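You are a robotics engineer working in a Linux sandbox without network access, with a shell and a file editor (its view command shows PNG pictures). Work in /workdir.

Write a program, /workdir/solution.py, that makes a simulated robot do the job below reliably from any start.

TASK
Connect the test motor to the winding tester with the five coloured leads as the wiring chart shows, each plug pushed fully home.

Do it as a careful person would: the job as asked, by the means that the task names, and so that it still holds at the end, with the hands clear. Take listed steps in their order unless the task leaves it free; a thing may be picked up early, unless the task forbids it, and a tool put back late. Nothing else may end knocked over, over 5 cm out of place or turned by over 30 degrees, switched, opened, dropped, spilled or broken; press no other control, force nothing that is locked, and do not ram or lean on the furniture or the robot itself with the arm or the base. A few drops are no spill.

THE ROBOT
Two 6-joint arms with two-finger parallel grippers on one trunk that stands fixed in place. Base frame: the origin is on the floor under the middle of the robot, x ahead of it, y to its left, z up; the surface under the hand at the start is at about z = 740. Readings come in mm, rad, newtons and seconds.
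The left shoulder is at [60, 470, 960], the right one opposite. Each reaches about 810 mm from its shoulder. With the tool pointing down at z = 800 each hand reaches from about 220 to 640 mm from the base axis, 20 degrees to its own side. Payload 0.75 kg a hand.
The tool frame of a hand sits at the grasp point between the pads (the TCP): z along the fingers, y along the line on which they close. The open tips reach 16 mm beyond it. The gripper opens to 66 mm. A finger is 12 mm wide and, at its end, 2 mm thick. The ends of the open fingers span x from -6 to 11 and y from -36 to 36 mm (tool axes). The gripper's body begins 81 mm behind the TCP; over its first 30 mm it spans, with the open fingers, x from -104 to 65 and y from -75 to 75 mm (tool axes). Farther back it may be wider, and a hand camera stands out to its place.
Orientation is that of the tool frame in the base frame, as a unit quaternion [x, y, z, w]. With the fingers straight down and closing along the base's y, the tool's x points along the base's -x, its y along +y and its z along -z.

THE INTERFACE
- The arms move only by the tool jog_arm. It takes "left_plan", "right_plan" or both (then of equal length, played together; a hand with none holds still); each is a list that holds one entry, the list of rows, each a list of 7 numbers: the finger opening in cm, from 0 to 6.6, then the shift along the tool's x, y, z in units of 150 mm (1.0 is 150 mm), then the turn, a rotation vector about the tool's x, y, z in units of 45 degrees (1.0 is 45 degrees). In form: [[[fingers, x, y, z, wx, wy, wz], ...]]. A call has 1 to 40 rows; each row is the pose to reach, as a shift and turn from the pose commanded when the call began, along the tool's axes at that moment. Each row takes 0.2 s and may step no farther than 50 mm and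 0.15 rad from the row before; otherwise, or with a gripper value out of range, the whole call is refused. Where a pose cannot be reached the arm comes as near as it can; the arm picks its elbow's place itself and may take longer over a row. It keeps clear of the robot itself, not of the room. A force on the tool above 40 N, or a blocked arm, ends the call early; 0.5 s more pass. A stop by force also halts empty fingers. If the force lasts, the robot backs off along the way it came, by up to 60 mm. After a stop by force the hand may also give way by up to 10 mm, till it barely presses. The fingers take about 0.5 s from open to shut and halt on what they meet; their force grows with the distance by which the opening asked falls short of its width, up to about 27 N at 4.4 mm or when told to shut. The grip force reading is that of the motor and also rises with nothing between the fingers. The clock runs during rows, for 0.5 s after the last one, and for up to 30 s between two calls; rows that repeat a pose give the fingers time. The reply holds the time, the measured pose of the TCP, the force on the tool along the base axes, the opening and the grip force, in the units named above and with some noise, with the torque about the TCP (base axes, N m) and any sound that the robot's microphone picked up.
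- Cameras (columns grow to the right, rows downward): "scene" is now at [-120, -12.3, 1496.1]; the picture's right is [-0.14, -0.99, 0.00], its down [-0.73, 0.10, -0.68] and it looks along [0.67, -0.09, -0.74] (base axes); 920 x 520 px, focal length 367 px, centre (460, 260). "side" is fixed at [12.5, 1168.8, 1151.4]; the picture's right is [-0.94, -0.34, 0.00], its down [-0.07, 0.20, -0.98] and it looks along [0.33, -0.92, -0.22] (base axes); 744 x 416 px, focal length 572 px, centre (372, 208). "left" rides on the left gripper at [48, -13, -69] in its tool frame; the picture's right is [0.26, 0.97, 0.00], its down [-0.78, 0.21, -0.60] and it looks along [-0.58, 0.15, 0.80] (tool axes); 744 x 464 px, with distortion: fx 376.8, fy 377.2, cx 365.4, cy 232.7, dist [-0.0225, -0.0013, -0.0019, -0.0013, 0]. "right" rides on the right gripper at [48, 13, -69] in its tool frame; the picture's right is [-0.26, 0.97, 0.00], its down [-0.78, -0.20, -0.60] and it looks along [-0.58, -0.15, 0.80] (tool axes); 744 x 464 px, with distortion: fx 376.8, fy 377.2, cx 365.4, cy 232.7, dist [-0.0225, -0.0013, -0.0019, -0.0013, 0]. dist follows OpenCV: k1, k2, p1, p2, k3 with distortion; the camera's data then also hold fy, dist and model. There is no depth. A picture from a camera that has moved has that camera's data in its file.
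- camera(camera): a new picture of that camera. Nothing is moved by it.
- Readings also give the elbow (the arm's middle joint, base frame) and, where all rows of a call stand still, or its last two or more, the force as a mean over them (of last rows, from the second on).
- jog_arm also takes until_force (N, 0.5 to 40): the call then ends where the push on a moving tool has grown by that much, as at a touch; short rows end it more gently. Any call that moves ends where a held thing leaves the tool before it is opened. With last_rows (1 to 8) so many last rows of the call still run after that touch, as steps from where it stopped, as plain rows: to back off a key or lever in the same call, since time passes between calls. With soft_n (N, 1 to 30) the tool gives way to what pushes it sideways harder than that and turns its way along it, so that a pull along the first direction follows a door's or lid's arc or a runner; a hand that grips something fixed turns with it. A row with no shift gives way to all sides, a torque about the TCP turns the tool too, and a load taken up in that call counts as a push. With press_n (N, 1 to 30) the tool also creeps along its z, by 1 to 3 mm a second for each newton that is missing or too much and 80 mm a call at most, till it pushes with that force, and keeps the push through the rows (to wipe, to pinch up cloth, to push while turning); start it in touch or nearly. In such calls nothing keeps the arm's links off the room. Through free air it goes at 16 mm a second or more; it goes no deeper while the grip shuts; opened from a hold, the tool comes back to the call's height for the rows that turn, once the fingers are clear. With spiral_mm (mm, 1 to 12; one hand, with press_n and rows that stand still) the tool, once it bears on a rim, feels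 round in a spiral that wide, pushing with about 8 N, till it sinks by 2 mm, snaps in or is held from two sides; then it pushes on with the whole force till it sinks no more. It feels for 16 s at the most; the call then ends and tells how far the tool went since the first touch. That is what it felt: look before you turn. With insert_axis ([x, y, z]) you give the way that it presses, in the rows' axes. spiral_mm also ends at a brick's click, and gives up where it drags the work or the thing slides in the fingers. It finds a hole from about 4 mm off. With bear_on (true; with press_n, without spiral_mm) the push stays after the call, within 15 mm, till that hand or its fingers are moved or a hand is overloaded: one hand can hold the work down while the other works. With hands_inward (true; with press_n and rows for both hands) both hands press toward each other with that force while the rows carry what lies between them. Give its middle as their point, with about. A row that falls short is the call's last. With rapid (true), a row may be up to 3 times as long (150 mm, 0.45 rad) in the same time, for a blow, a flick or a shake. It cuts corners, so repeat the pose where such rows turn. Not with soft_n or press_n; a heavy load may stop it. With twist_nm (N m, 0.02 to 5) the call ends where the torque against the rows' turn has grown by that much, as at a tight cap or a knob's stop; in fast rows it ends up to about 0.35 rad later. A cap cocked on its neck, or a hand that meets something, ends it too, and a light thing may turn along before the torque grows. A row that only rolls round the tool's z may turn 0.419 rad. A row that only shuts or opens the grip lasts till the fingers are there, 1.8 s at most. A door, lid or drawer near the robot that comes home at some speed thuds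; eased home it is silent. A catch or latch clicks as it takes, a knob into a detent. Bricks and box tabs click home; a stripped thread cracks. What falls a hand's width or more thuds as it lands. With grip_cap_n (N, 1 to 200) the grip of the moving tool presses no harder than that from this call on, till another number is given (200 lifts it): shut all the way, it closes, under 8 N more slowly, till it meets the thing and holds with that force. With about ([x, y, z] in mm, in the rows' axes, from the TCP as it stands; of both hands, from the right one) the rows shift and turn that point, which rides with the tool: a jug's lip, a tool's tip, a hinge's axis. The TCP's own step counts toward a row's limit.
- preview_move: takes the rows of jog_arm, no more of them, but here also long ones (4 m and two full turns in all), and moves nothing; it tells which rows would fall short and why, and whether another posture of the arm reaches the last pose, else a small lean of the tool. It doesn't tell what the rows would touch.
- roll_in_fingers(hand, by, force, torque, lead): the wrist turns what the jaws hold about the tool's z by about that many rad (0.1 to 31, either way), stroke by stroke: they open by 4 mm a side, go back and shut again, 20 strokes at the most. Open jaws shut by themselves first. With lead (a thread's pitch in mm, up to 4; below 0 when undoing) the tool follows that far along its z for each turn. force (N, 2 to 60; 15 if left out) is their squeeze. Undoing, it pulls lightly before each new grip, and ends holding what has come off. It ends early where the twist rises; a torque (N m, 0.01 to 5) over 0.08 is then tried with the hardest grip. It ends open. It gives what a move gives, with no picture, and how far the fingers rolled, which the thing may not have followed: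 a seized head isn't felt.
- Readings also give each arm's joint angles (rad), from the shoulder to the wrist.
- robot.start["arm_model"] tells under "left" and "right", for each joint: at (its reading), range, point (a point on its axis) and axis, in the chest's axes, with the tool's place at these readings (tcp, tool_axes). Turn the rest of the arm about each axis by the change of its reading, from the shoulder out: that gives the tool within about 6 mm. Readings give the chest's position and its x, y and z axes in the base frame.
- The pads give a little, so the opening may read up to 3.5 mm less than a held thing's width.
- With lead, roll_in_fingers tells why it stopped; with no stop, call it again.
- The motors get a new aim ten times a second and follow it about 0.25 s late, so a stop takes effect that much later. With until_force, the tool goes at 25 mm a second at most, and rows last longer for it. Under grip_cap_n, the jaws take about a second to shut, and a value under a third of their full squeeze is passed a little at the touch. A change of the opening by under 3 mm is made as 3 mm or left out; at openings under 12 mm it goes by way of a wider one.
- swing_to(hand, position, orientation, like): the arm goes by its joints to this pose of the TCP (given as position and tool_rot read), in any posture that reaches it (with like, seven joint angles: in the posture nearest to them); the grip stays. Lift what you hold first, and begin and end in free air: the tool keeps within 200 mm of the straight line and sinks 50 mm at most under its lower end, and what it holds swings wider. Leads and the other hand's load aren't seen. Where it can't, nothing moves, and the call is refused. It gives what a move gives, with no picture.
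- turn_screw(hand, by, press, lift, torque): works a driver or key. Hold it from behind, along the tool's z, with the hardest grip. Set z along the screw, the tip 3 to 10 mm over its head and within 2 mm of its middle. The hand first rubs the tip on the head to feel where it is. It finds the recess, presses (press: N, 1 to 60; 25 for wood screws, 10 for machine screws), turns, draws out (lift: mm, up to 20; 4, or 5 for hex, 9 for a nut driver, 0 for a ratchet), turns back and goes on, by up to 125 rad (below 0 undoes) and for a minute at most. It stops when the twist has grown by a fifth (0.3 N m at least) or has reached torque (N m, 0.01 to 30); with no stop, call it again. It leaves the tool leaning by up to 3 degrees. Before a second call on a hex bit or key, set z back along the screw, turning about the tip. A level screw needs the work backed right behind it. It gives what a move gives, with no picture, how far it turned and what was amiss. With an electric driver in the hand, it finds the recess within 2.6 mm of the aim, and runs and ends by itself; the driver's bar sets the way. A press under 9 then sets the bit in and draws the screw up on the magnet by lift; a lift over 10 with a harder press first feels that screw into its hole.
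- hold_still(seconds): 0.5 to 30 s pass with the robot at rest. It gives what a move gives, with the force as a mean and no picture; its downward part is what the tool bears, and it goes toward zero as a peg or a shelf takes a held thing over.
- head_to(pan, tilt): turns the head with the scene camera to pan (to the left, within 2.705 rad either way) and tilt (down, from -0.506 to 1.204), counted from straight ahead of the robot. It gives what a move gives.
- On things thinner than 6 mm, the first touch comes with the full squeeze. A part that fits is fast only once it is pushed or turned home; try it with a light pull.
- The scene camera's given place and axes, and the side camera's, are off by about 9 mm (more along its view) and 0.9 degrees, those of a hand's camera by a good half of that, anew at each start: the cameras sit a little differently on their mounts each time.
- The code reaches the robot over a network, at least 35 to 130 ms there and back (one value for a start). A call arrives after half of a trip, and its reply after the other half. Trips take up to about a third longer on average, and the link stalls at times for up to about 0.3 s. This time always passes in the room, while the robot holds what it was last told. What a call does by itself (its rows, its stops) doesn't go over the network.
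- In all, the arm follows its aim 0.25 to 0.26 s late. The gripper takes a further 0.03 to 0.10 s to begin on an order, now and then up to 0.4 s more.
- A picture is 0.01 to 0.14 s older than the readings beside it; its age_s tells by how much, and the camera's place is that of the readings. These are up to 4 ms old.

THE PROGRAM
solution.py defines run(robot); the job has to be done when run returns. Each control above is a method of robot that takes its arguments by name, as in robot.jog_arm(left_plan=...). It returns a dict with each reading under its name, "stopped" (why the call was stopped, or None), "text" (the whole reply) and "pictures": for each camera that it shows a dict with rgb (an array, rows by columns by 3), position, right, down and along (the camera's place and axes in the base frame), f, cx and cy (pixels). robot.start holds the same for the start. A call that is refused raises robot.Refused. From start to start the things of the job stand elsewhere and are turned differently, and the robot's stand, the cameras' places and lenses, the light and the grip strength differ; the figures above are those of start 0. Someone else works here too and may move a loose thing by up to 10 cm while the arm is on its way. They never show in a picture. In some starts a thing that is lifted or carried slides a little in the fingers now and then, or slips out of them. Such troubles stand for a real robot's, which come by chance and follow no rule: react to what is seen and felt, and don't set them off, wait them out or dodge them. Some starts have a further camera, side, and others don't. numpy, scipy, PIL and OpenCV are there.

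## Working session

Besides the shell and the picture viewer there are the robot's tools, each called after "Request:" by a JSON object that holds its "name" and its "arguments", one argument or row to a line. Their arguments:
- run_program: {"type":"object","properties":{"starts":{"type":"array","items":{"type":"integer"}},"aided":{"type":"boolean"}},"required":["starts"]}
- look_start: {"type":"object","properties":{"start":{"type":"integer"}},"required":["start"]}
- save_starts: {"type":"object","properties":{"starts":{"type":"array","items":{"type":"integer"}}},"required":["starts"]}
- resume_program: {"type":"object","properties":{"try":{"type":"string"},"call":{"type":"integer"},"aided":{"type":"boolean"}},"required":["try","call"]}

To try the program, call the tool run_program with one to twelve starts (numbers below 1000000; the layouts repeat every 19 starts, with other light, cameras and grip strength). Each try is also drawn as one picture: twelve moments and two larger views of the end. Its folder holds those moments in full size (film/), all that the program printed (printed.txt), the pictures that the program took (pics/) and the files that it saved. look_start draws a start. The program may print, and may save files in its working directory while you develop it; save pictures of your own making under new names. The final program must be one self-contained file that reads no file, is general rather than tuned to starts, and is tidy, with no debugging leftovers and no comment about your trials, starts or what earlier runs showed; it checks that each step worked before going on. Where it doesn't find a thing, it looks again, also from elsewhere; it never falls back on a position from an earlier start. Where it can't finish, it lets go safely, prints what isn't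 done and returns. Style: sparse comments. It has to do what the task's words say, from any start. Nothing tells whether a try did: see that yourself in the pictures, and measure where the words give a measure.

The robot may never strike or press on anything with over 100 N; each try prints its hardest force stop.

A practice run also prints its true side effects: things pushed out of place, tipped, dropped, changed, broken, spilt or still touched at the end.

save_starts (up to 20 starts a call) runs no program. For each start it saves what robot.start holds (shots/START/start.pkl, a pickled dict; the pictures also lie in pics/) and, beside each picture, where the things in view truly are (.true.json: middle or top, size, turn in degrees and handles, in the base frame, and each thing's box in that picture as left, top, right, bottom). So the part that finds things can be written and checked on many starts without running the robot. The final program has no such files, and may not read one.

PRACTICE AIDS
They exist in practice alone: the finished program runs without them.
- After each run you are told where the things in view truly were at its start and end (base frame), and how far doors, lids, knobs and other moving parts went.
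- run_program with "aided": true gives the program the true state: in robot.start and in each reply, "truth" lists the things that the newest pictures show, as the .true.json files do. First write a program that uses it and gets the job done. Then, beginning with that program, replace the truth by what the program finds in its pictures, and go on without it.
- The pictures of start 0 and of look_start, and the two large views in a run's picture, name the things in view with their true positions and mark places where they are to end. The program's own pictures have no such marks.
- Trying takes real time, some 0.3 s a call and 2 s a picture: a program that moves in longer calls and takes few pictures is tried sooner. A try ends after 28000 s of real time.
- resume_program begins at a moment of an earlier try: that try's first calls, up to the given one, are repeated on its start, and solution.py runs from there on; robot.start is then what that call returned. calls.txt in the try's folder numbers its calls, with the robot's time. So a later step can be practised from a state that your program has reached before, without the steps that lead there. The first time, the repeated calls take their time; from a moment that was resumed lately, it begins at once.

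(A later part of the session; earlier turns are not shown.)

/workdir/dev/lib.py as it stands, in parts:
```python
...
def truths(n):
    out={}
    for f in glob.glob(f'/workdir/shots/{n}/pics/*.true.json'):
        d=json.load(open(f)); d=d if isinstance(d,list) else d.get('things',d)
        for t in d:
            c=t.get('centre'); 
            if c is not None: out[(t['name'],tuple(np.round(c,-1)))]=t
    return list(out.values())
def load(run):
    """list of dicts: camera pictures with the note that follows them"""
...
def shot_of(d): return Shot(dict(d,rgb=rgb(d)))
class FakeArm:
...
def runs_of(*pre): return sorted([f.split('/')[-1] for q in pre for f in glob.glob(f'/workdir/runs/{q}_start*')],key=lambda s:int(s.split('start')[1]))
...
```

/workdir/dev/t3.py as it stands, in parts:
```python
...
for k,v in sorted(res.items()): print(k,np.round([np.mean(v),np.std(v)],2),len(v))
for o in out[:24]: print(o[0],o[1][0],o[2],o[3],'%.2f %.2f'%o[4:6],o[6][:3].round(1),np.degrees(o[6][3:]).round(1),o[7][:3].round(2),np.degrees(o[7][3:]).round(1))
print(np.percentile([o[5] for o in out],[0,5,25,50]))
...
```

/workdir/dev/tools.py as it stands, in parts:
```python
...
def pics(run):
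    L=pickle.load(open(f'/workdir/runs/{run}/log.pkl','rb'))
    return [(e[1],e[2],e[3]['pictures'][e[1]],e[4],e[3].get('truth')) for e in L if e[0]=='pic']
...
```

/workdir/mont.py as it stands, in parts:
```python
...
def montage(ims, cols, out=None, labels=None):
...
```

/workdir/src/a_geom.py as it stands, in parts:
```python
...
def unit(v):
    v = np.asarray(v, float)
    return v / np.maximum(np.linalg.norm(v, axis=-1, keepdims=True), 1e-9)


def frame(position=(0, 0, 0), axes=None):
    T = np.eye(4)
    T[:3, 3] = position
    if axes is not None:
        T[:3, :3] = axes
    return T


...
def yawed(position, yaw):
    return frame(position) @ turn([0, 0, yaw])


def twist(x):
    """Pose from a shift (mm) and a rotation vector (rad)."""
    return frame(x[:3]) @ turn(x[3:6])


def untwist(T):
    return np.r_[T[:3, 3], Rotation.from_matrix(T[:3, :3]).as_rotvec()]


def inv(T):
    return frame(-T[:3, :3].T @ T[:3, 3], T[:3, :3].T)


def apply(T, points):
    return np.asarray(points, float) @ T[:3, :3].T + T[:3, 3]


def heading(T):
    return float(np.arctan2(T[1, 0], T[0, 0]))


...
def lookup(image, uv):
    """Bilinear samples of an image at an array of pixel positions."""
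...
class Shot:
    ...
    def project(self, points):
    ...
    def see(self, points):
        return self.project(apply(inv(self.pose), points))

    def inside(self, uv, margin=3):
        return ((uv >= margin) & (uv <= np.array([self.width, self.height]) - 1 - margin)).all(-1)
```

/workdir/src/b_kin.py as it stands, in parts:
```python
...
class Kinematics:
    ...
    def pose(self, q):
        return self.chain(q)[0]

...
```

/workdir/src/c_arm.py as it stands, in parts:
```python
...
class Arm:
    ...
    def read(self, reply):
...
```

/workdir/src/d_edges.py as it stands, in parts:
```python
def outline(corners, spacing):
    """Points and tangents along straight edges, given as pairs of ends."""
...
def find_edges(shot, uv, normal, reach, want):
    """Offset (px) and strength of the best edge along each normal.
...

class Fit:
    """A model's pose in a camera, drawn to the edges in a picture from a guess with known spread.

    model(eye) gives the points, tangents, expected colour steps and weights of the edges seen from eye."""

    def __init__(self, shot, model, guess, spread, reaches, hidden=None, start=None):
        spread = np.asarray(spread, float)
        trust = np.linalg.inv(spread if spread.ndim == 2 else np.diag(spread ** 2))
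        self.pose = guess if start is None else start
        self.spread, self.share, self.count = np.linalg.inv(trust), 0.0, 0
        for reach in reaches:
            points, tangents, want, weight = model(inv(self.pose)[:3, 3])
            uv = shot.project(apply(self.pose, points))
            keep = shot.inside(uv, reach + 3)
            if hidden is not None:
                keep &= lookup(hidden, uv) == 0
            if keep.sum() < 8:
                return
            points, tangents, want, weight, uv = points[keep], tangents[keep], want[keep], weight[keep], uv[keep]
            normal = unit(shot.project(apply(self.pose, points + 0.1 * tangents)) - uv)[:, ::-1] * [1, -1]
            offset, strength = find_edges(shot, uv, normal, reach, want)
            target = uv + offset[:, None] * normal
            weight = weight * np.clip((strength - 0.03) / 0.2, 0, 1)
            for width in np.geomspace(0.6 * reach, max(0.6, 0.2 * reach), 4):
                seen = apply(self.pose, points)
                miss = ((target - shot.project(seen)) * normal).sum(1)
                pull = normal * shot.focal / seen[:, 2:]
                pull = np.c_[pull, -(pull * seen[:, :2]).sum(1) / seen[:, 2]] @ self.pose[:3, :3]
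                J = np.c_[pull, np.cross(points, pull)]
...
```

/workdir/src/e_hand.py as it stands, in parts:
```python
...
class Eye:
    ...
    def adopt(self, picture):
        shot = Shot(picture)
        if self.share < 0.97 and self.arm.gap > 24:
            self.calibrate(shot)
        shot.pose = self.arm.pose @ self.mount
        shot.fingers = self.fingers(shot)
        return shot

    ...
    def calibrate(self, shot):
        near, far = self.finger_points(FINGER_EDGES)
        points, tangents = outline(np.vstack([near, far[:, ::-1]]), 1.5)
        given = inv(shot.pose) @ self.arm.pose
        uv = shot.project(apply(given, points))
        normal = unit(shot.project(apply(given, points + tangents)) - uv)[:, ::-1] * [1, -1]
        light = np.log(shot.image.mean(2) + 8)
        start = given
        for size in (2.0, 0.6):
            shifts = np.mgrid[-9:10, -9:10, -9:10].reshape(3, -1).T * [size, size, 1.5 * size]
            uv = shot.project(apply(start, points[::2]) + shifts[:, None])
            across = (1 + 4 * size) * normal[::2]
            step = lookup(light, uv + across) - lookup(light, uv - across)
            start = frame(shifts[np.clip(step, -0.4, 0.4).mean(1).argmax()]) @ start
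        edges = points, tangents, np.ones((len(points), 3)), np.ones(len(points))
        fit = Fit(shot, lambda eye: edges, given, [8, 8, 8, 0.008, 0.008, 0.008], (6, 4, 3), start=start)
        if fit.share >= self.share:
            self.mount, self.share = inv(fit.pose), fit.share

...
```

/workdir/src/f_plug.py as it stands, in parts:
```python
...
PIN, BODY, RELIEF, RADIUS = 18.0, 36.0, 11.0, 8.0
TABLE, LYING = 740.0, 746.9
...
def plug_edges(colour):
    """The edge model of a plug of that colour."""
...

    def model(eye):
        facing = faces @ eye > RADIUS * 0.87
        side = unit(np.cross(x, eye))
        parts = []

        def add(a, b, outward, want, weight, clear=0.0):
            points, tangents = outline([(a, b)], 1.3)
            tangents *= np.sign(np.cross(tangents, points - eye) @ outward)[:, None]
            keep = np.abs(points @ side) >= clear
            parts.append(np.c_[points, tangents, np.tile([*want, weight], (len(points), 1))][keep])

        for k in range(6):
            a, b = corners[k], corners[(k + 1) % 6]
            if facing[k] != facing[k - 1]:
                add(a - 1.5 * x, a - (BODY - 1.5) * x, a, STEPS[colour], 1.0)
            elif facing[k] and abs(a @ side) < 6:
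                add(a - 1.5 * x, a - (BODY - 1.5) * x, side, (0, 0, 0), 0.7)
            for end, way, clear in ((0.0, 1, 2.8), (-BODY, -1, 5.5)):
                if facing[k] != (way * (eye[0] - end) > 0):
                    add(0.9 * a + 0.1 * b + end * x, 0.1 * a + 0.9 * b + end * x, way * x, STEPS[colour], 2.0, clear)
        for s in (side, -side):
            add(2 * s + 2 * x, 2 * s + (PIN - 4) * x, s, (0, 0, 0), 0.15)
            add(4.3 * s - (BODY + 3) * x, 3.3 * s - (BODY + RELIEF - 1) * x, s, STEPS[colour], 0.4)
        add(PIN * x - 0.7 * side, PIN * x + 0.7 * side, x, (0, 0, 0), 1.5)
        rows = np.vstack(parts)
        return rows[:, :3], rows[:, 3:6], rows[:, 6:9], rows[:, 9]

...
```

View /workdir/view/a.png

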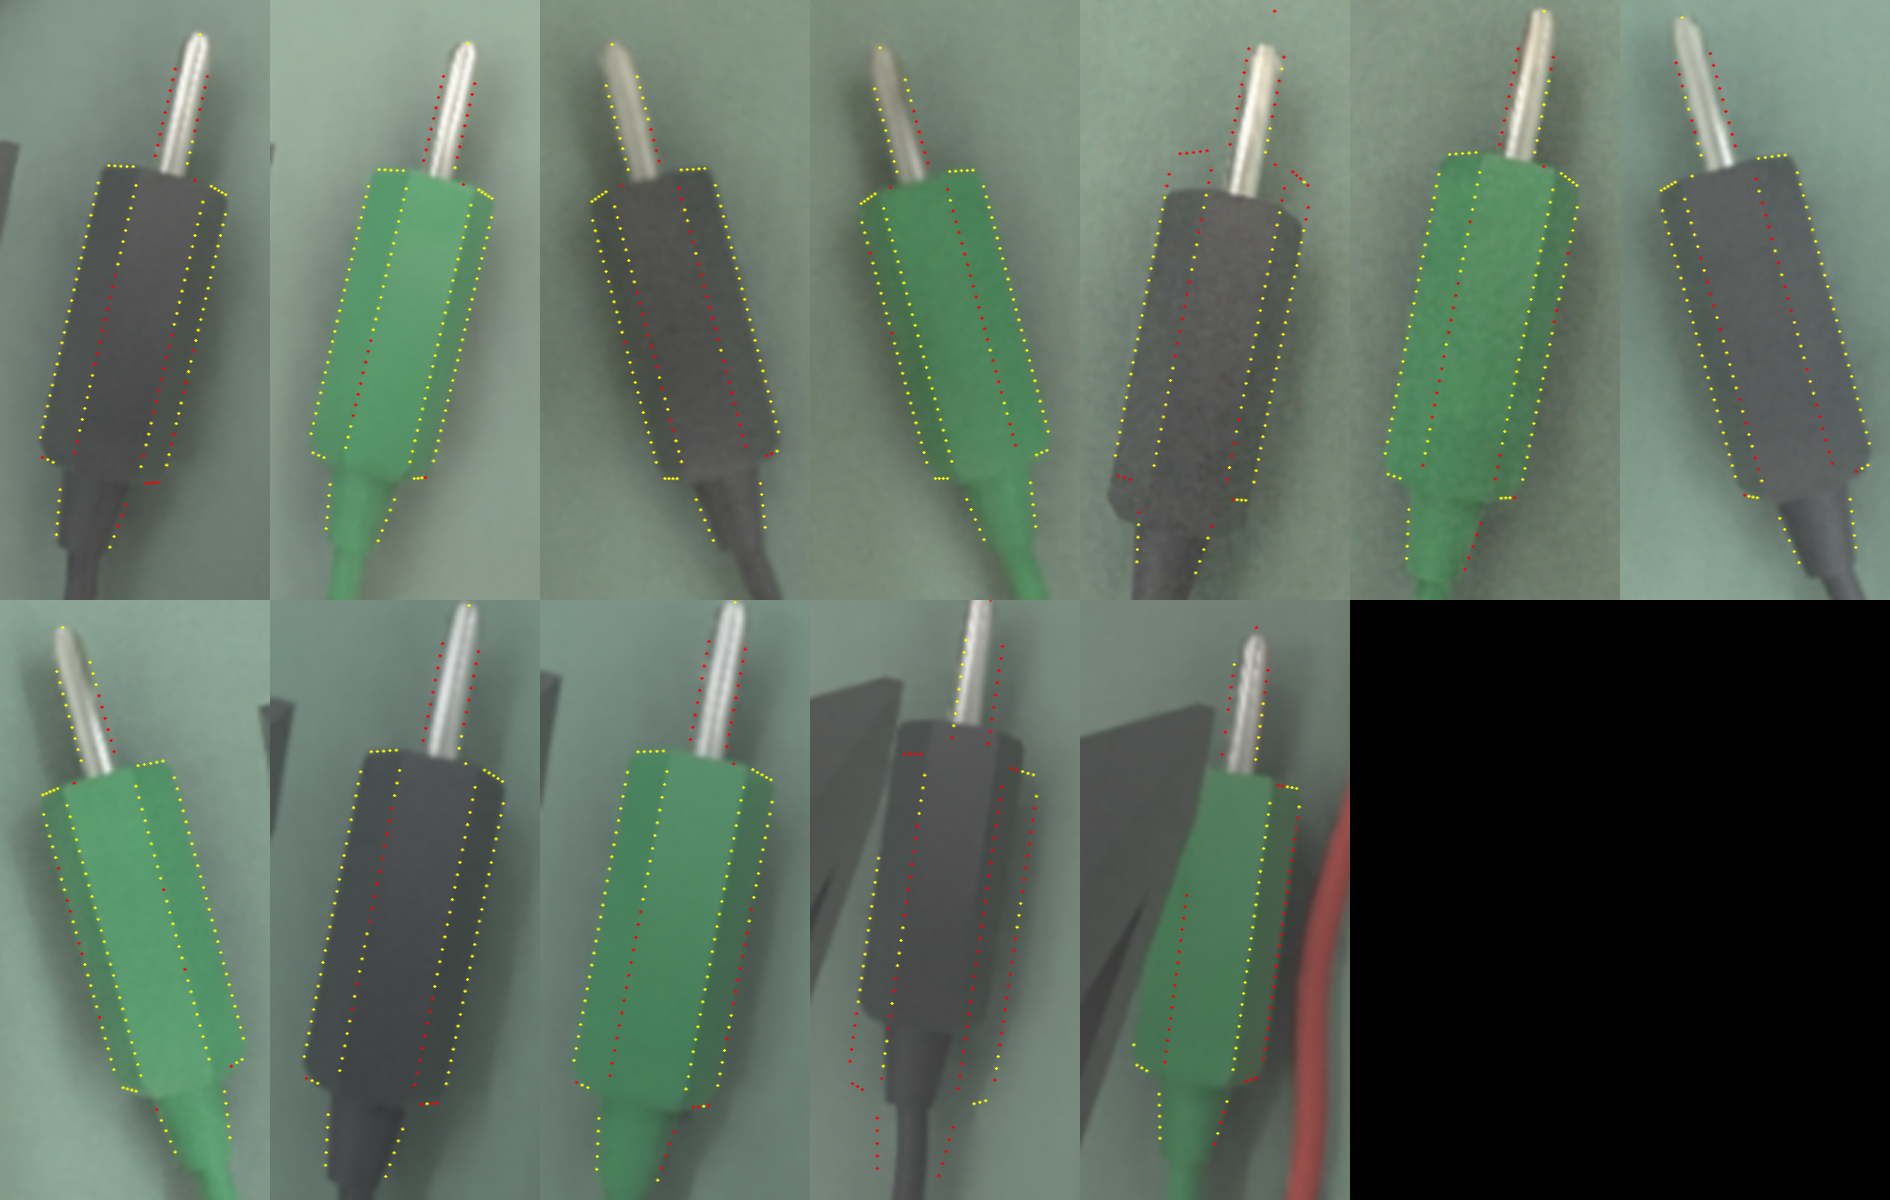

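```bash
cd /workdir
python3 - <<'EOF'
s=open('src/d_edges.py').read()
s=s.replace('''class Fit:''','''def edge_normals(shot, pose, points, tangents):
    uv = shot.project(apply(pose, points))
    return uv, unit(shot.project(apply(pose, points + 0.1 * tangents)) - uv)[:, ::-1] * [1, -1]


def lattice(*axes):
    """All combinations of the given shifts and turns; each axis is (half width, count) or None."""
    lines = [np.linspace(-a[0], a[0], a[1]) if a else [0.0] for a in axes + (None,) * (6 - len(axes))]
    return np.stack(np.meshgrid(*lines), -1).reshape(-1, 6)


def nudge(shot, model, pose, offsets, across, hidden=None):
    """The pose, of those at these offsets, where the model's outline lies best on the picture."""
    points, tangents, want, weight = model(inv(pose)[:3, 3])
    pick = np.flatnonzero(want.any(1))
    pick = pick[::1 + len(pick) // 90]
    points, want, weight = points[pick], unit(want[pick]), weight[pick]
    normal = edge_normals(shot, pose, points, tangents[pick])[1] * across
    uv = shot.project(apply(pose, points + offsets[:, None, :3] + np.cross(offsets[:, None, 3:], points)))
    outer, inner = lookup(shot.image, uv + normal), lookup(shot.image, uv - normal)
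    step = np.clip((((outer - inner) / (0.5 * (outer + inner) + 8)) * want).sum(2), -0.2, 0.5) * shot.inside(uv)
    if hidden is not None:
        step = np.where(lookup(hidden, uv) > 0, 0.1, step)
    return pose @ twist(offsets[(step @ weight).argmax()])


class Fit:''')
s=s.replace('''            uv = shot.project(apply(self.pose, points))
            keep =''','''            uv, normal = edge_normals(shot, self.pose, points, tangents)
            keep =''')
s=s.replace('''            points, tangents, want, weight, uv = points[keep], tangents[keep], want[keep], weight[keep], uv[keep]
            normal = unit(shot.project(apply(self.pose, points + 0.1 * tangents)) - uv)[:, ::-1] * [1, -1]
''','''            points, want, weight, uv, normal = points[keep], want[keep], weight[keep], uv[keep], normal[keep]
''')
open('src/d_edges.py','w').write(s)
s=open('src/e_hand.py').read()
old=s[s.index("        given = inv(shot.pose)"):s.index("        if fit.share >= self.share")]
new='''
        def model(eye):
            return points, tangents, np.ones((len(points), 3)), np.ones(len(points))

        given = inv(shot.pose) @ self.arm.pose
        start = nudge(shot, model, given, lattice((22, 21), (16, 15), (22, 21)), 9)
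        start = nudge(shot, model, start, lattice((5, 15), (3, 9), (6, 17)), 3)
        fit = Fit(shot, model, given, [8, 8, 8, 0.008, 0.008, 0.008], (6, 4, 3), start=start)
'''
s=s.replace(old,new); open('src/e_hand.py','w').write(s)
s=open('src/f_plug.py').read()
s=s.replace("add(2 * s + 2 * x, 2 * s + (PIN - 4) * x","add(1.7 * s + 2 * x, 1.7 * s + (PIN - 4) * x").replace("add(4.3 * s - (BODY + 3) * x, 3.3 * s","add(4.1 * s - (BODY + 3) * x, 3.1 * s")
s+='''

def fit_lying(shot, colour, pose):
    """Refine the pose of a plug that was spotted on the bench."""
    model, guess = plug_edges(colour), inv(shot.pose) @ pose
    start = nudge(shot, model, guess, lattice((6, 11), (5, 13), (8, 5), None, None, (0.12, 7)), 2, shot.fingers)
    return Fit(shot, model, guess, [5, 5, 10, 0.08, 0.08, 0.1], (4, 3, 2.5), shot.fingers, start)
'''
open('src/f_plug.py','w').write(s)
EOF
cat > src/g_panel.py <<'EOF'
# A panel's frame lies in its middle socket, x into the box and z up. Sockets are named from left to right.
SOCKET_HEIGHT, PITCH, DISC, HOLE = 780.0, 40.0, 11.0, 2.5
TESTER = {"name": "tester", "sockets": ("L1", "L2", "L3", "T", "E"), "face": (120.0, 35.0),
          "steps": np.array([(0.2, 1, 1), (0, 0.15, 1), (1, 0.7, 0.2), (1, 1, 1), (1, 0.35, 0.8)]), "bench": (-1, -0.3, -0.7)}
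MOTOR = {"name": "motor", "sockets": ("V", "U", "PE", "W", "PTC"), "face": (108.0, 34.0),
         "steps": -np.ones((5, 3)), "bench": (0.6, 1, 0.7)}
SOCKET_Y = PITCH * np.arange(2.0, -3, -1)


def ring(radius, count):
    angles = (np.arange(count) + 0.5) * 2 * np.pi / count
    return radius * np.c_[np.zeros(count), np.cos(angles), np.sin(angles)]


def spot_panel(shot, kind, centre, reach, step=2.5):
    """The best match to the row of five socket discs within reach of a place: score and pose."""
    grid = np.mgrid[-reach[0] - 30:reach[0] + 30:step, -reach[1] - 90:reach[1] + 90:step].transpose(1, 2, 0) + centre[:2]
    places = np.dstack([grid, np.full(grid.shape[:2], SOCKET_HEIGHT)])[:, :, None]
    logs = np.log(shot.image + 8)
    uv = shot.see(places + ring(15, 8))
    change = lookup(logs, uv) - lookup(logs, shot.see(places + ring(7, 8)))
    seen = shot.inside(uv).all(2)
    discs = []
    for want in unit(kind["steps"]):
        along = change @ want
        along -= 0.7 * np.linalg.norm(change - along[..., None] * want, axis=-1)
        discs.append((np.clip(along, -0.3, 0.6).mean(2) / 0.6 * seen).astype(np.float32))
    cells = np.mgrid[:grid.shape[0], :grid.shape[1]].transpose(1, 2, 0)
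    best = 0.0, None
    for yaw in np.radians(np.arange(-24, 25, 2)):
        for scale in (0.92, 0.96, 1.0, 1.04, 1.08):
            way = np.array([-np.sin(yaw), np.cos(yaw)]) * scale / step
            score = sum(lookup(disc, (cells + y * way)[..., ::-1]) for disc, y in zip(discs, SOCKET_Y)) / 5
            if score.max() > best[0]:
                best = float(score.max()), yawed(places.reshape(-1, 3)[score.argmax()], yaw)
    return best


def panel_edges(kind):
    """The edge model of a panel: disc rims, holes and the face's lower edge."""
    rows = []
    for y, want in zip(SOCKET_Y, kind["steps"]):
        for radius, count, step, weight in ((DISC, 36, want, 1.0),):
            rim = ring(radius, count)
            rows.append(np.c_[rim + [0, y, 0], np.cross([1, 0, 0], rim) / radius, np.tile([*step, weight], (count, 1))])
    half, top = kind["face"]
    low = TABLE - SOCKET_HEIGHT
    points, tangents = outline([[(0, 8 - half, low), (0, half - 8, low)]], 5)
    rows.append(np.c_[points, tangents, np.tile([*kind["bench"], 0.01], (len(points), 1))])
    points, tangents = outline([[(0, 8 - half, top), (0, half - 8, top)]], 5)
    rows.append(np.c_[points, tangents, np.tile([0, 0, 0, 0.01], (len(points), 1))])
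    rows = np.vstack(rows)
    return lambda eye: (rows[:, :3], rows[:, 3:6], rows[:, 6:9], rows[:, 9])
EOF
cd dev && sed -i 's/f=Fit(sh,plug_edges(c),inv(sh.pose)@X.*/f=fit_lying(sh,c,X)/; s/for o in out\[:24\]/for o in []/' t3.py && python3 t3.py && cat > t4.py <<'EOF'
from lib import *
import time
for run in runs_of('009','010'):
    st,L,P=load(run); sh=shot_of(P[0]); t0=time.time(); n=int(run.split('start')[1]); s=f'{n} '
    for kind,y in((TESTER,140),(MOTOR,-140)):
        sc,X=spot_panel(sh,kind,np.array([540,y]),(90,200),3.0)
        s+=f"{kind['name']} {sc:.2f} centre {apply(X,[85 if y>0 else 90,0,0])[:2].round(0)} {np.degrees(heading(X))-90:.0f} | "
    print(s,[(t['name'][:4],t['centre'][:2],t['yaw']) for t in truths(n) if t['name'] in('winding tester','test motor')],round(time.time()-t0,1))
EOF
python3 t4.py
```

```text
010_start6 low black miss 0.281029125660037
('front', 'black') [-0.01  0.02] 21
('front', 'green') [-0.03  0.03] 22
('pin', 'black') [-0.32  0.12] 21
('pin', 'green') [-0.31  0.17] 22
('rear', 'black') [-0.13  0.19] 21
('rear', 'green') [-0.17  0.23] 22
('relief', 'black') [-0.04  0.06] 21
('relief', 'green') [-0.05  0.09] 22
('side', 'black') [0.01 0.02] 21
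('side', 'green') [0.02 0.02] 22
('tip', 'black') [0.02 0.07] 21
('tip', 'green') [0.04 0.13] 22
[0.26 0.59 0.72 0.78]
0 tester 0.94 centre [640. 153.] -84 | motor 0.99 centre [ 645. -190.] -94 |  [('test', [636.0, -187.0], -95.0)] 0.3
1 tester 0.95 centre [604. 129.] -86 | motor 0.99 centre [ 630. -170.] -104 |  [('test', [628.0, -156.0], -104.0)] 0.3
2 tester 0.96 centre [658. 174.] -84 | motor 0.99 centre [ 647. -164.] -98 |  [('wind', [637.0, 184.0], -85.0)] 0.3
3 tester 0.93 centre [609. 219.] -98 | motor 1.00 centre [ 582. -103.] -90 |  [('test', [595.0, -103.0], -89.0)] 0.3
4 tester 0.96 centre [652. 138.] -90 | motor 0.98 centre [ 615. -172.] -86 |  [('test', [599.0, -152.0], -85.0)] 0.3
5 tester 0.90 centre [615. 144.] -80 | motor 0.99 centre [ 603. -141.] -76 |  [('wind', [630.0, 145.0], -79.0)] 0.3
6 tester 0.92 centre [619. 123.] -94 | motor 0.99 centre [ 636. -166.] -84 |  [('test', [642.0, -159.0], -84.0)] 0.3
7 tester 0.93 centre [637. 141.] -86 | motor 0.99 centre [ 633. -190.] -94 |  [('test', [608.0, -203.0], -95.0)] 0.3
8 tester 0.82 centre [610. 255.] -94 | motor 0.99 centre [612. -25.] -88 |  [('test', [600.0, -27.0], -88.0)] 0.3
9 tester 0.94 centre [616. 153.] -96 | motor 0.99 centre [ 621. -115.] -88 |  [('test', [631.0, -120.0], -87.0)] 0.3
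10 tester 0.87 centre [625. 102.] -96 | motor 0.98 centre [ 636. -208.] -94 |  [('test', [645.0, -191.0], -94.0)] 0.3
```

```bash
cd /workdir/dev && cat > t5.py <<'EOF'
from lib import *
def old_shots(run,side,cal=None):
    e=Eye(FakeArm(side))
    if cal is not None: e.mount,e.share=cal,1
    for c,tag,p,r,truth in pics(run):
        if c!=side: continue
        e.arm.pose=frame(r[c+'_position'],Rot.from_quat(r[c+'_tool_rot']).as_matrix()); e.arm.gap=r[c+'_finger_gap']
        yield tag,e,e.adopt(p),truth
def rectify(sh,pose,s=4,w=130,z0=-48,z1=48):
    Y,Z=np.meshgrid(np.arange(w,-w,-1/s),np.arange(z1,z0,-1/s))
    im=lookup(sh.image,sh.project(apply(pose,np.dstack([0*Y,Y,Z]))))
    im=np.ascontiguousarray((255*(im[...,::-1]/255)**0.7).astype(np.uint8))
    for y in range(-w,w+1,10): cv2.line(im,((w-y)*s,0),((w-y)*s,14 if y%50==0 else 6),(0,0,255))
    for z in range(-40,41,10): cv2.line(im,(0,(z1-z)*s),(14 if z==0 else 6,(z1-z)*s),(0,0,255))
    for z in (-40,35): 
        for x in range(0,2*w*s,40): cv2.line(im,(x,(z1-z)*s),(x+6,(z1-z)*s),(0,0,255))
    return im
if __name__=='__main__':
  ims=[]
  for side,kind,S in(('left',TESTER,yawed([541.5,142.1,780],np.radians(6))),('right',MOTOR,yawed([546.3,-179.2,780],np.radians(-5)))):
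    for k,(tag,e,sh,truth) in enumerate(old_shots('002_start0',side)):
        if k>6: break
        m=panel_edges(kind); g=inv(sh.pose)@S
        s0=nudge(sh,m,g,lattice((12,5),(15,21),(15,21),(0.06,5)),4,sh.fingers)
        s0=nudge(sh,m,s0,lattice((4,5),(2,5),(2,5),(0.03,5),None,(0.06,5)),2.5,sh.fingers)
        f=Fit(sh,m,g,[12,12,12,.07,.07,.07],(6,4,3,3),sh.fingers,s0); d=untwist(inv(g)@f.pose)
        P=f.points; rim=np.abs(P[:,2])<12
        print(side,k,'%.2f'%f.share,d[:3].round(1),np.degrees(d[3:]).round(1),np.sqrt(np.diag(f.spread))*[1,1,1,57,57,57],'rim',np.median(f.miss[rim]).round(2),np.std(f.miss[rim&f.good]).round(2),'low',np.median(f.miss[P[:,2]<-30]).round(1),'top',np.median(f.miss[P[:,2]>30]).round(1))
        if k in(0,3,6): ims.append(rectify(sh,f.pose,3))
  montage(ims,2,'../view/a.png')
  cal=[e.mount for _,e,_,_ in old_shots('002_start0','left')][-1]; pickle.dump(cal,open('cal0.pkl','wb'))
EOF
python3 t5.py
```

```text
left 0 0.74 [ 3.4 -8.7  9.1] [-0.5 -6.1 -0.2] [0.57 0.16 0.46 0.43 0.7  0.52] rim -0.33 0.35 low 3.0 top 0.1
left 1 0.86 [ 1.2 -9.   7.1] [-0.7 -7.2 -0.7] [0.38 0.14 0.2  0.29 0.86 0.57] rim -0.3 0.37 low -0.7 top 0.8
left 2 0.73 [ 1.2 -7.7  6.6] [-0.3 -7.4 -0.2] [0.5  0.15 0.25 0.42 0.83 0.85] rim -0.51 0.4 low 0.4 top 1.0
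left 3 0.72 [ 0.  -7.7  4.6] [-0.2 -5.6  0.1] [0.42 0.14 0.21 0.26 0.95 0.56] rim -0.27 0.39 low -2.8 top 0.7
left 4 0.75 [ 1.2 -9.2  5.6] [-0.8 -5.4 -1.5] [0.47 0.12 0.2  0.29 1.08 0.62] rim -0.19 0.4 low -0.1 top 0.6
left 5 0.79 [ 2.5 -5.1  5.9] [ 0.1 -6.4  0. ] [0.33 0.13 0.24 0.32 0.6  0.5 ] rim -0.36 0.4 low -0.3 top 0.7
left 6 0.79 [ 5.1 -5.1  7.8] [ 0.5 -6.1  0.7] [0.42 0.16 0.36 0.39 0.64 0.46] rim -0.3 0.35 low 2.7 top 0.1
right 0 0.76 [15.2  5.6 -5.7] [-2.  -2.4  2.5] [0.4  0.12 0.29 0.29 0.73 0.37] rim -0.17 0.21 low 1.6 top -0.6
right 1 0.75 [20.8  5.6 -9.1] [-2.  -4.4  2.2] [0.37 0.12 0.18 0.25 0.94 0.54] rim -0.23 0.25 low -2.9 top -0.3
right 2 0.77 [20.9  4.4 -9.2] [-2.1 -4.5  1.9] [0.29 0.13 0.14 0.21 0.93 0.45] rim -0.33 0.34 low -2.8 top -0.2
right 3 0.79 [21.2  8.9 -8.2] [-1.9 -5.3  2.2] [0.49 0.12 0.21 0.2  0.86 0.47] rim -0.31 0.34 low -3.2 top -0.2
right 4 0.85 [ 18.2  10.4 -11.2] [-1.7 -3.8  3.2] [0.3  0.1  0.14 0.16 0.94 0.36] rim -0.23 0.3 low 0.4 top 0.3
right 5 0.75 [4.2 3.7 1.9] [-1.9 -3.1  2.4] [0.26 0.13 0.16 0.25 0.7  0.41] rim -0.29 0.37 low 2.7 top -1.4
right 6 0.94 [4.2 4.5 2.4] [-1.1 -1.8  3.5] [0.35 0.13 0.27 0.3  0.7  0.39] rim -0.18 0.22 low 1.1 top -0.7
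```

View /workdir/view/a.png

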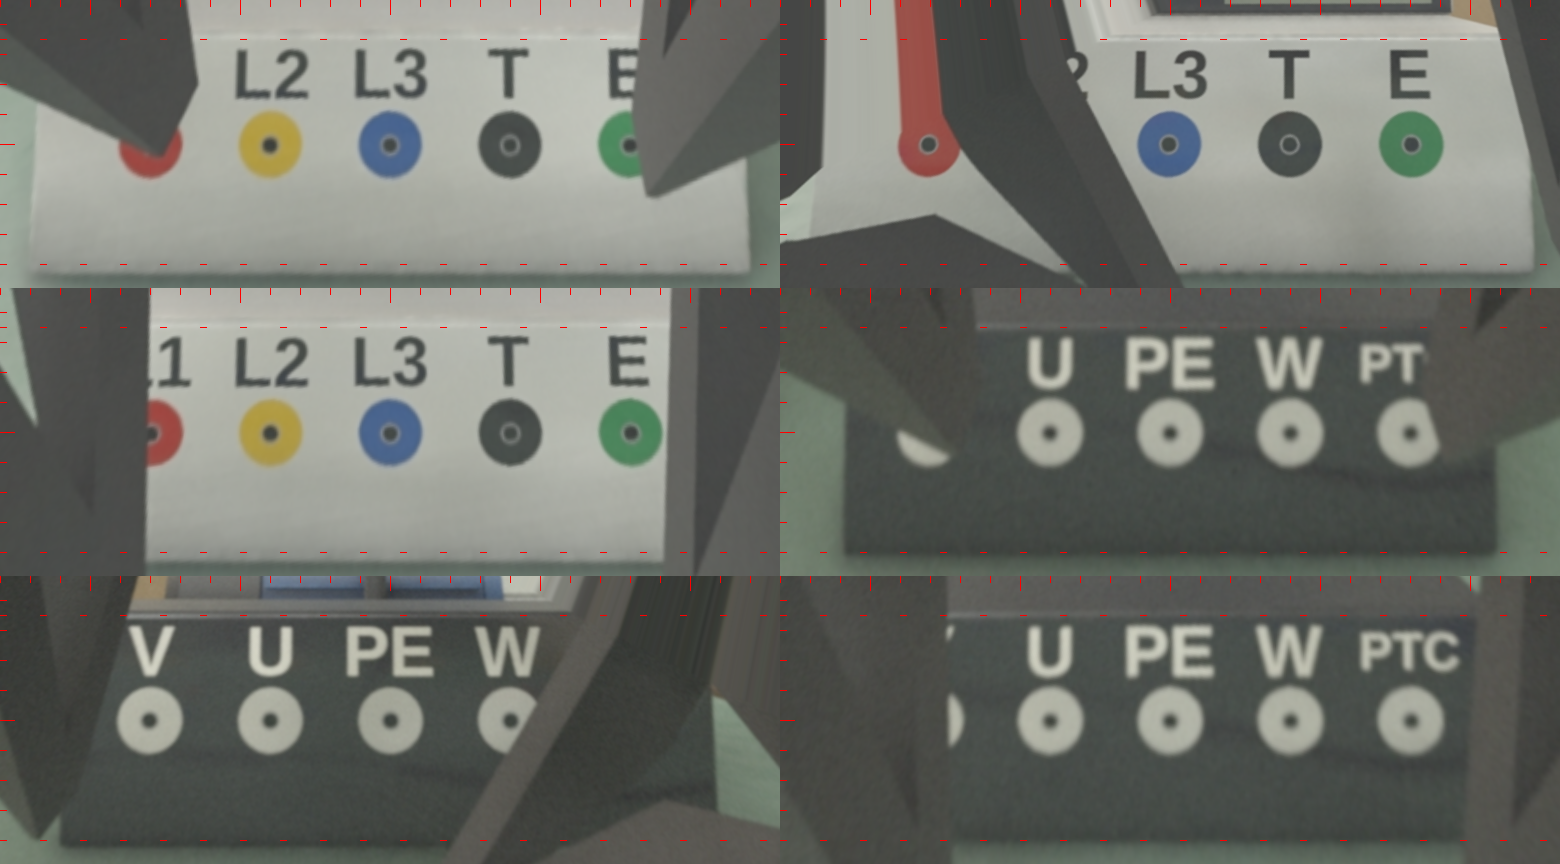

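```bash
cd /workdir/dev && cat > t6.py <<'EOF'
from t5 import *
import lib
for side,kind,S in(('left',TESTER,yawed([541.5,142.1,780],np.radians(6))),('right',MOTOR,yawed([546.3,-179.2,780],np.radians(-5)))):
    data=[]; half=kind['face'][0]
    for k,(tag,e,sh,truth) in enumerate(old_shots('002_start0',side)):
        if k>6: break
        m=panel_edges(kind); g=inv(sh.pose)@S
        s0=nudge(sh,m,g,lattice((12,5),(15,21),(15,21),(0.06,5)),4,sh.fingers)
        s0=nudge(sh,m,s0,lattice((4,5),(2,5),(2,5),(0.03,5),None,(0.06,5)),2.5,sh.fingers)
        f=Fit(sh,m,g,[12,12,12,.07,.07,.07],(6,4,3,3),sh.fingers,s0)
        obs={}
        ok=(np.abs(f.points[:,2])<12)&(np.abs(f.miss)<2); obs['rim']=(f.target[ok],np.round(f.points[ok,1]/40)*40)
        for name,ends,want in(('low',[(0,8-half,-42),(0,half-8,-42)],kind['bench']),('top',[(0,8-half,35),(0,half-8,35)],(0,0,0)),('l',[(0,half,-35),(0,half,-5)],kind['bench']),('r',[(0,-half,-5),(0,-half,-35)],kind['bench'])):
            P,T=outline([ends],3); uv,nr=edge_normals(sh,f.pose,P,T); keep=sh.inside(uv,12)&(lookup(cv2.dilate(sh.fingers,np.ones((11,11))),uv)==0)
            if keep.sum()<4: continue
            o,st=find_edges(sh,uv[keep],nr[keep],6,np.tile(want,(keep.sum(),1)).astype(float)); t=uv[keep]+o[:,None]*nr[keep]
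            if (st>0.05).sum()>3: obs[name]=(t[st>0.05],None)
        data.append((sh,f.pose,obs))
    def res(x,split=False):
        out={}
        for k,(sh,T,obs) in enumerate(data):
            C=inv(T@twist(x[6+6*k:12+6*k]))
            for name,(uv,yc) in obs.items():
                ray=np.c_[cv2.undistortPoints(uv[:,None].copy(),np.array([[sh.focal[0],0,sh.centre[0]],[0,sh.focal[1],sh.centre[1]],[0,0,1]]),sh.dist)[:,0],np.ones(len(uv))]@C[:3,:3].T
                p=C[:3,3]-ray*(C[0,3]/ray[:,:1]); y,z=p[:,1],p[:,2]
                r={'rim':lambda:(np.hypot((y-yc)/x[0],z/x[1])-1)*10.5,'low':lambda:z-x[2],'top':lambda:z-x[3],'l':lambda:y-x[4],'r':lambda:y-x[5]}[name]()
                out.setdefault(name,[]).append(r)
        if split: return {n:round(float(np.median(np.abs(np.concatenate(v)))),2) for n,v in out.items()}
        return np.concatenate([np.concatenate(v) for v in out.values()])
    r=least_squares(res,np.r_[10.5,10.5,-40,34,half,-half,np.zeros(6*len(data))],loss='cauchy',f_scale=0.2,x_scale='jac')
    print(kind['name'],r.x[:6],res(r.x,True))
    for k,(sh,T,obs) in enumerate(data):
        d=untwist(inv(S)@sh.pose@T@twist(r.x[6+6*k:12+6*k])); print('  ',d[:3].round(1),np.degrees(d[3:]).round(1),list(obs))
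EOF
python3 t6.py
```

```text
tester [  10.5    10.5   -42.64   35.08  120.   -119.54] {'rim': 0.35, 'low': 0.22, 'top': 0.54, 'l': 0.4, 'r': 0.36}
   [ 3.4 -8.7  9.1] [-0.5 -6.1 -0.2] ['rim', 'low', 'top', 'l', 'r']
   [ 1.2 -9.   7.1] [-0.7 -7.2 -0.7] ['rim', 'low', 'top']
   [ 1.2 -7.7  6.6] [-0.3 -7.4 -0.2] ['rim', 'low', 'top']
   [ 0.  -7.7  4.6] [-0.2 -5.6  0.1] ['rim', 'low', 'top']
   [ 1.2 -9.2  5.6] [-0.8 -5.4 -1.5] ['rim', 'low', 'top']
   [ 2.5 -5.1  5.9] [ 0.1 -6.4  0. ] ['rim', 'low', 'top']
   [ 5.1 -5.1  7.8] [ 0.5 -6.1  0.7] ['rim', 'low', 'top']
motor [  10.5    10.5   -40.     34.    108.   -108.87] {'rim': 0.38, 'low': 2.12, 'top': 0.44, 'l': 1.06, 'r': 0.06}
   [15.2  5.6 -5.7] [-2.  -2.4  2.5] ['rim', 'low', 'top', 'l', 'r']
   [20.8  5.6 -9.1] [-2.  -4.4  2.2] ['rim', 'low', 'top']
   [20.9  4.4 -9.2] [-2.1 -4.5  1.9] ['rim', 'low', 'top']
   [21.2  8.9 -8.2] [-1.9 -5.3  2.2] ['rim', 'low', 'top', 'l']
   [ 18.2  10.4 -11.2] [-1.7 -3.8  3.2] ['rim', 'low', 'top']
   [4.2 3.7 1.9] [-1.9 -3.1  2.4] ['rim', 'low', 'top']
   [4.2 4.5 2.4] [-1.1 -1.8  3.5] ['rim', 'low', 'top']
```

```bash
cd /workdir/dev && python3 - <<'EOF'
s=open('t6.py').read()
s=s.replace("    r=least_squares(res,np.r_[10.5,10.5,-40,34,half,-half,np.zeros(6*len(data))],loss='cauchy',f_scale=0.2,x_scale='jac')",
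"    r=least_squares(res,np.r_[10.5,10.5,-40,34,half,-half,np.zeros(6*len(data))],loss='soft_l1',f_scale=0.5,x_scale=np.r_[np.ones(6),np.tile([1,1,1,.01,.01,.01],len(data))],max_nfev=40)\n    r=least_squares(res,r.x,loss='soft_l1',f_scale=0.1,x_scale=np.r_[np.ones(6),np.tile([1,1,1,.01,.01,.01],len(data))],max_nfev=60)")
s=s.replace("uv[:,None].copy()","uv[:,None].astype(float)").replace("C=inv(T@twist(x[6+6*k:12+6*k]))","C=inv(T@twist(x[6+6*k:12+6*k]))")
open('t6.py','w').write(s)
EOF
python3 t6.py
```

```text
tester [  10.53   10.59  -40.37   33.85  118.94 -118.81] {'rim': 0.03, 'low': 0.07, 'top': 0.21, 'l': 0.15, 'r': 0.06}
   [ 3.9 -8.6  8.7] [-0.4 -2.4 -0.2] ['rim', 'low', 'top', 'l', 'r']
   [ 1.1 -8.8  7.3] [-0.6 -2.5 -0.5] ['rim', 'low', 'top']
   [ 0.8 -7.7  6.8] [-0.5 -2.4 -0.7] ['rim', 'low', 'top']
   [-1.1 -7.6  5.1] [-0.4 -1.7 -0.5] ['rim', 'low', 'top']
   [-0.9 -9.   6.4] [-0.4 -2.3 -0.5] ['rim', 'low', 'top']
   [ 2.8 -4.9  5.9] [ 0.1 -2.3  0. ] ['rim', 'low', 'top']
   [ 5.3 -5.1  7.6] [ 0.2 -2.7  0.3] ['rim', 'low', 'top']
motor [  10.72   10.68  -40.03   33.61  108.28 -108.48] {'rim': 0.07, 'low': 0.1, 'top': 0.22, 'l': 0.11, 'r': 0.07}
   [15.2  5.7 -5.7] [-2.   0.1  2.5] ['rim', 'low', 'top', 'l', 'r']
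   [20.8  5.6 -9.1] [-2.2  1.1  2. ] ['rim', 'low', 'top']
   [20.5  4.4 -9. ] [-2.5  1.1  1.6] ['rim', 'low', 'top']
   [20.9  8.9 -8. ] [-2.2  0.3  1.9] ['rim', 'low', 'top', 'l']
   [ 17.5  10.2 -11. ] [-2.   1.   2.6] ['rim', 'low', 'top']
   [3.8 3.7 2.2] [-1.9  0.7  2.6] ['rim', 'low', 'top']
   [4.2 4.6 2.5] [-1.4  0.1  3.2] ['rim', 'low', 'top']
```

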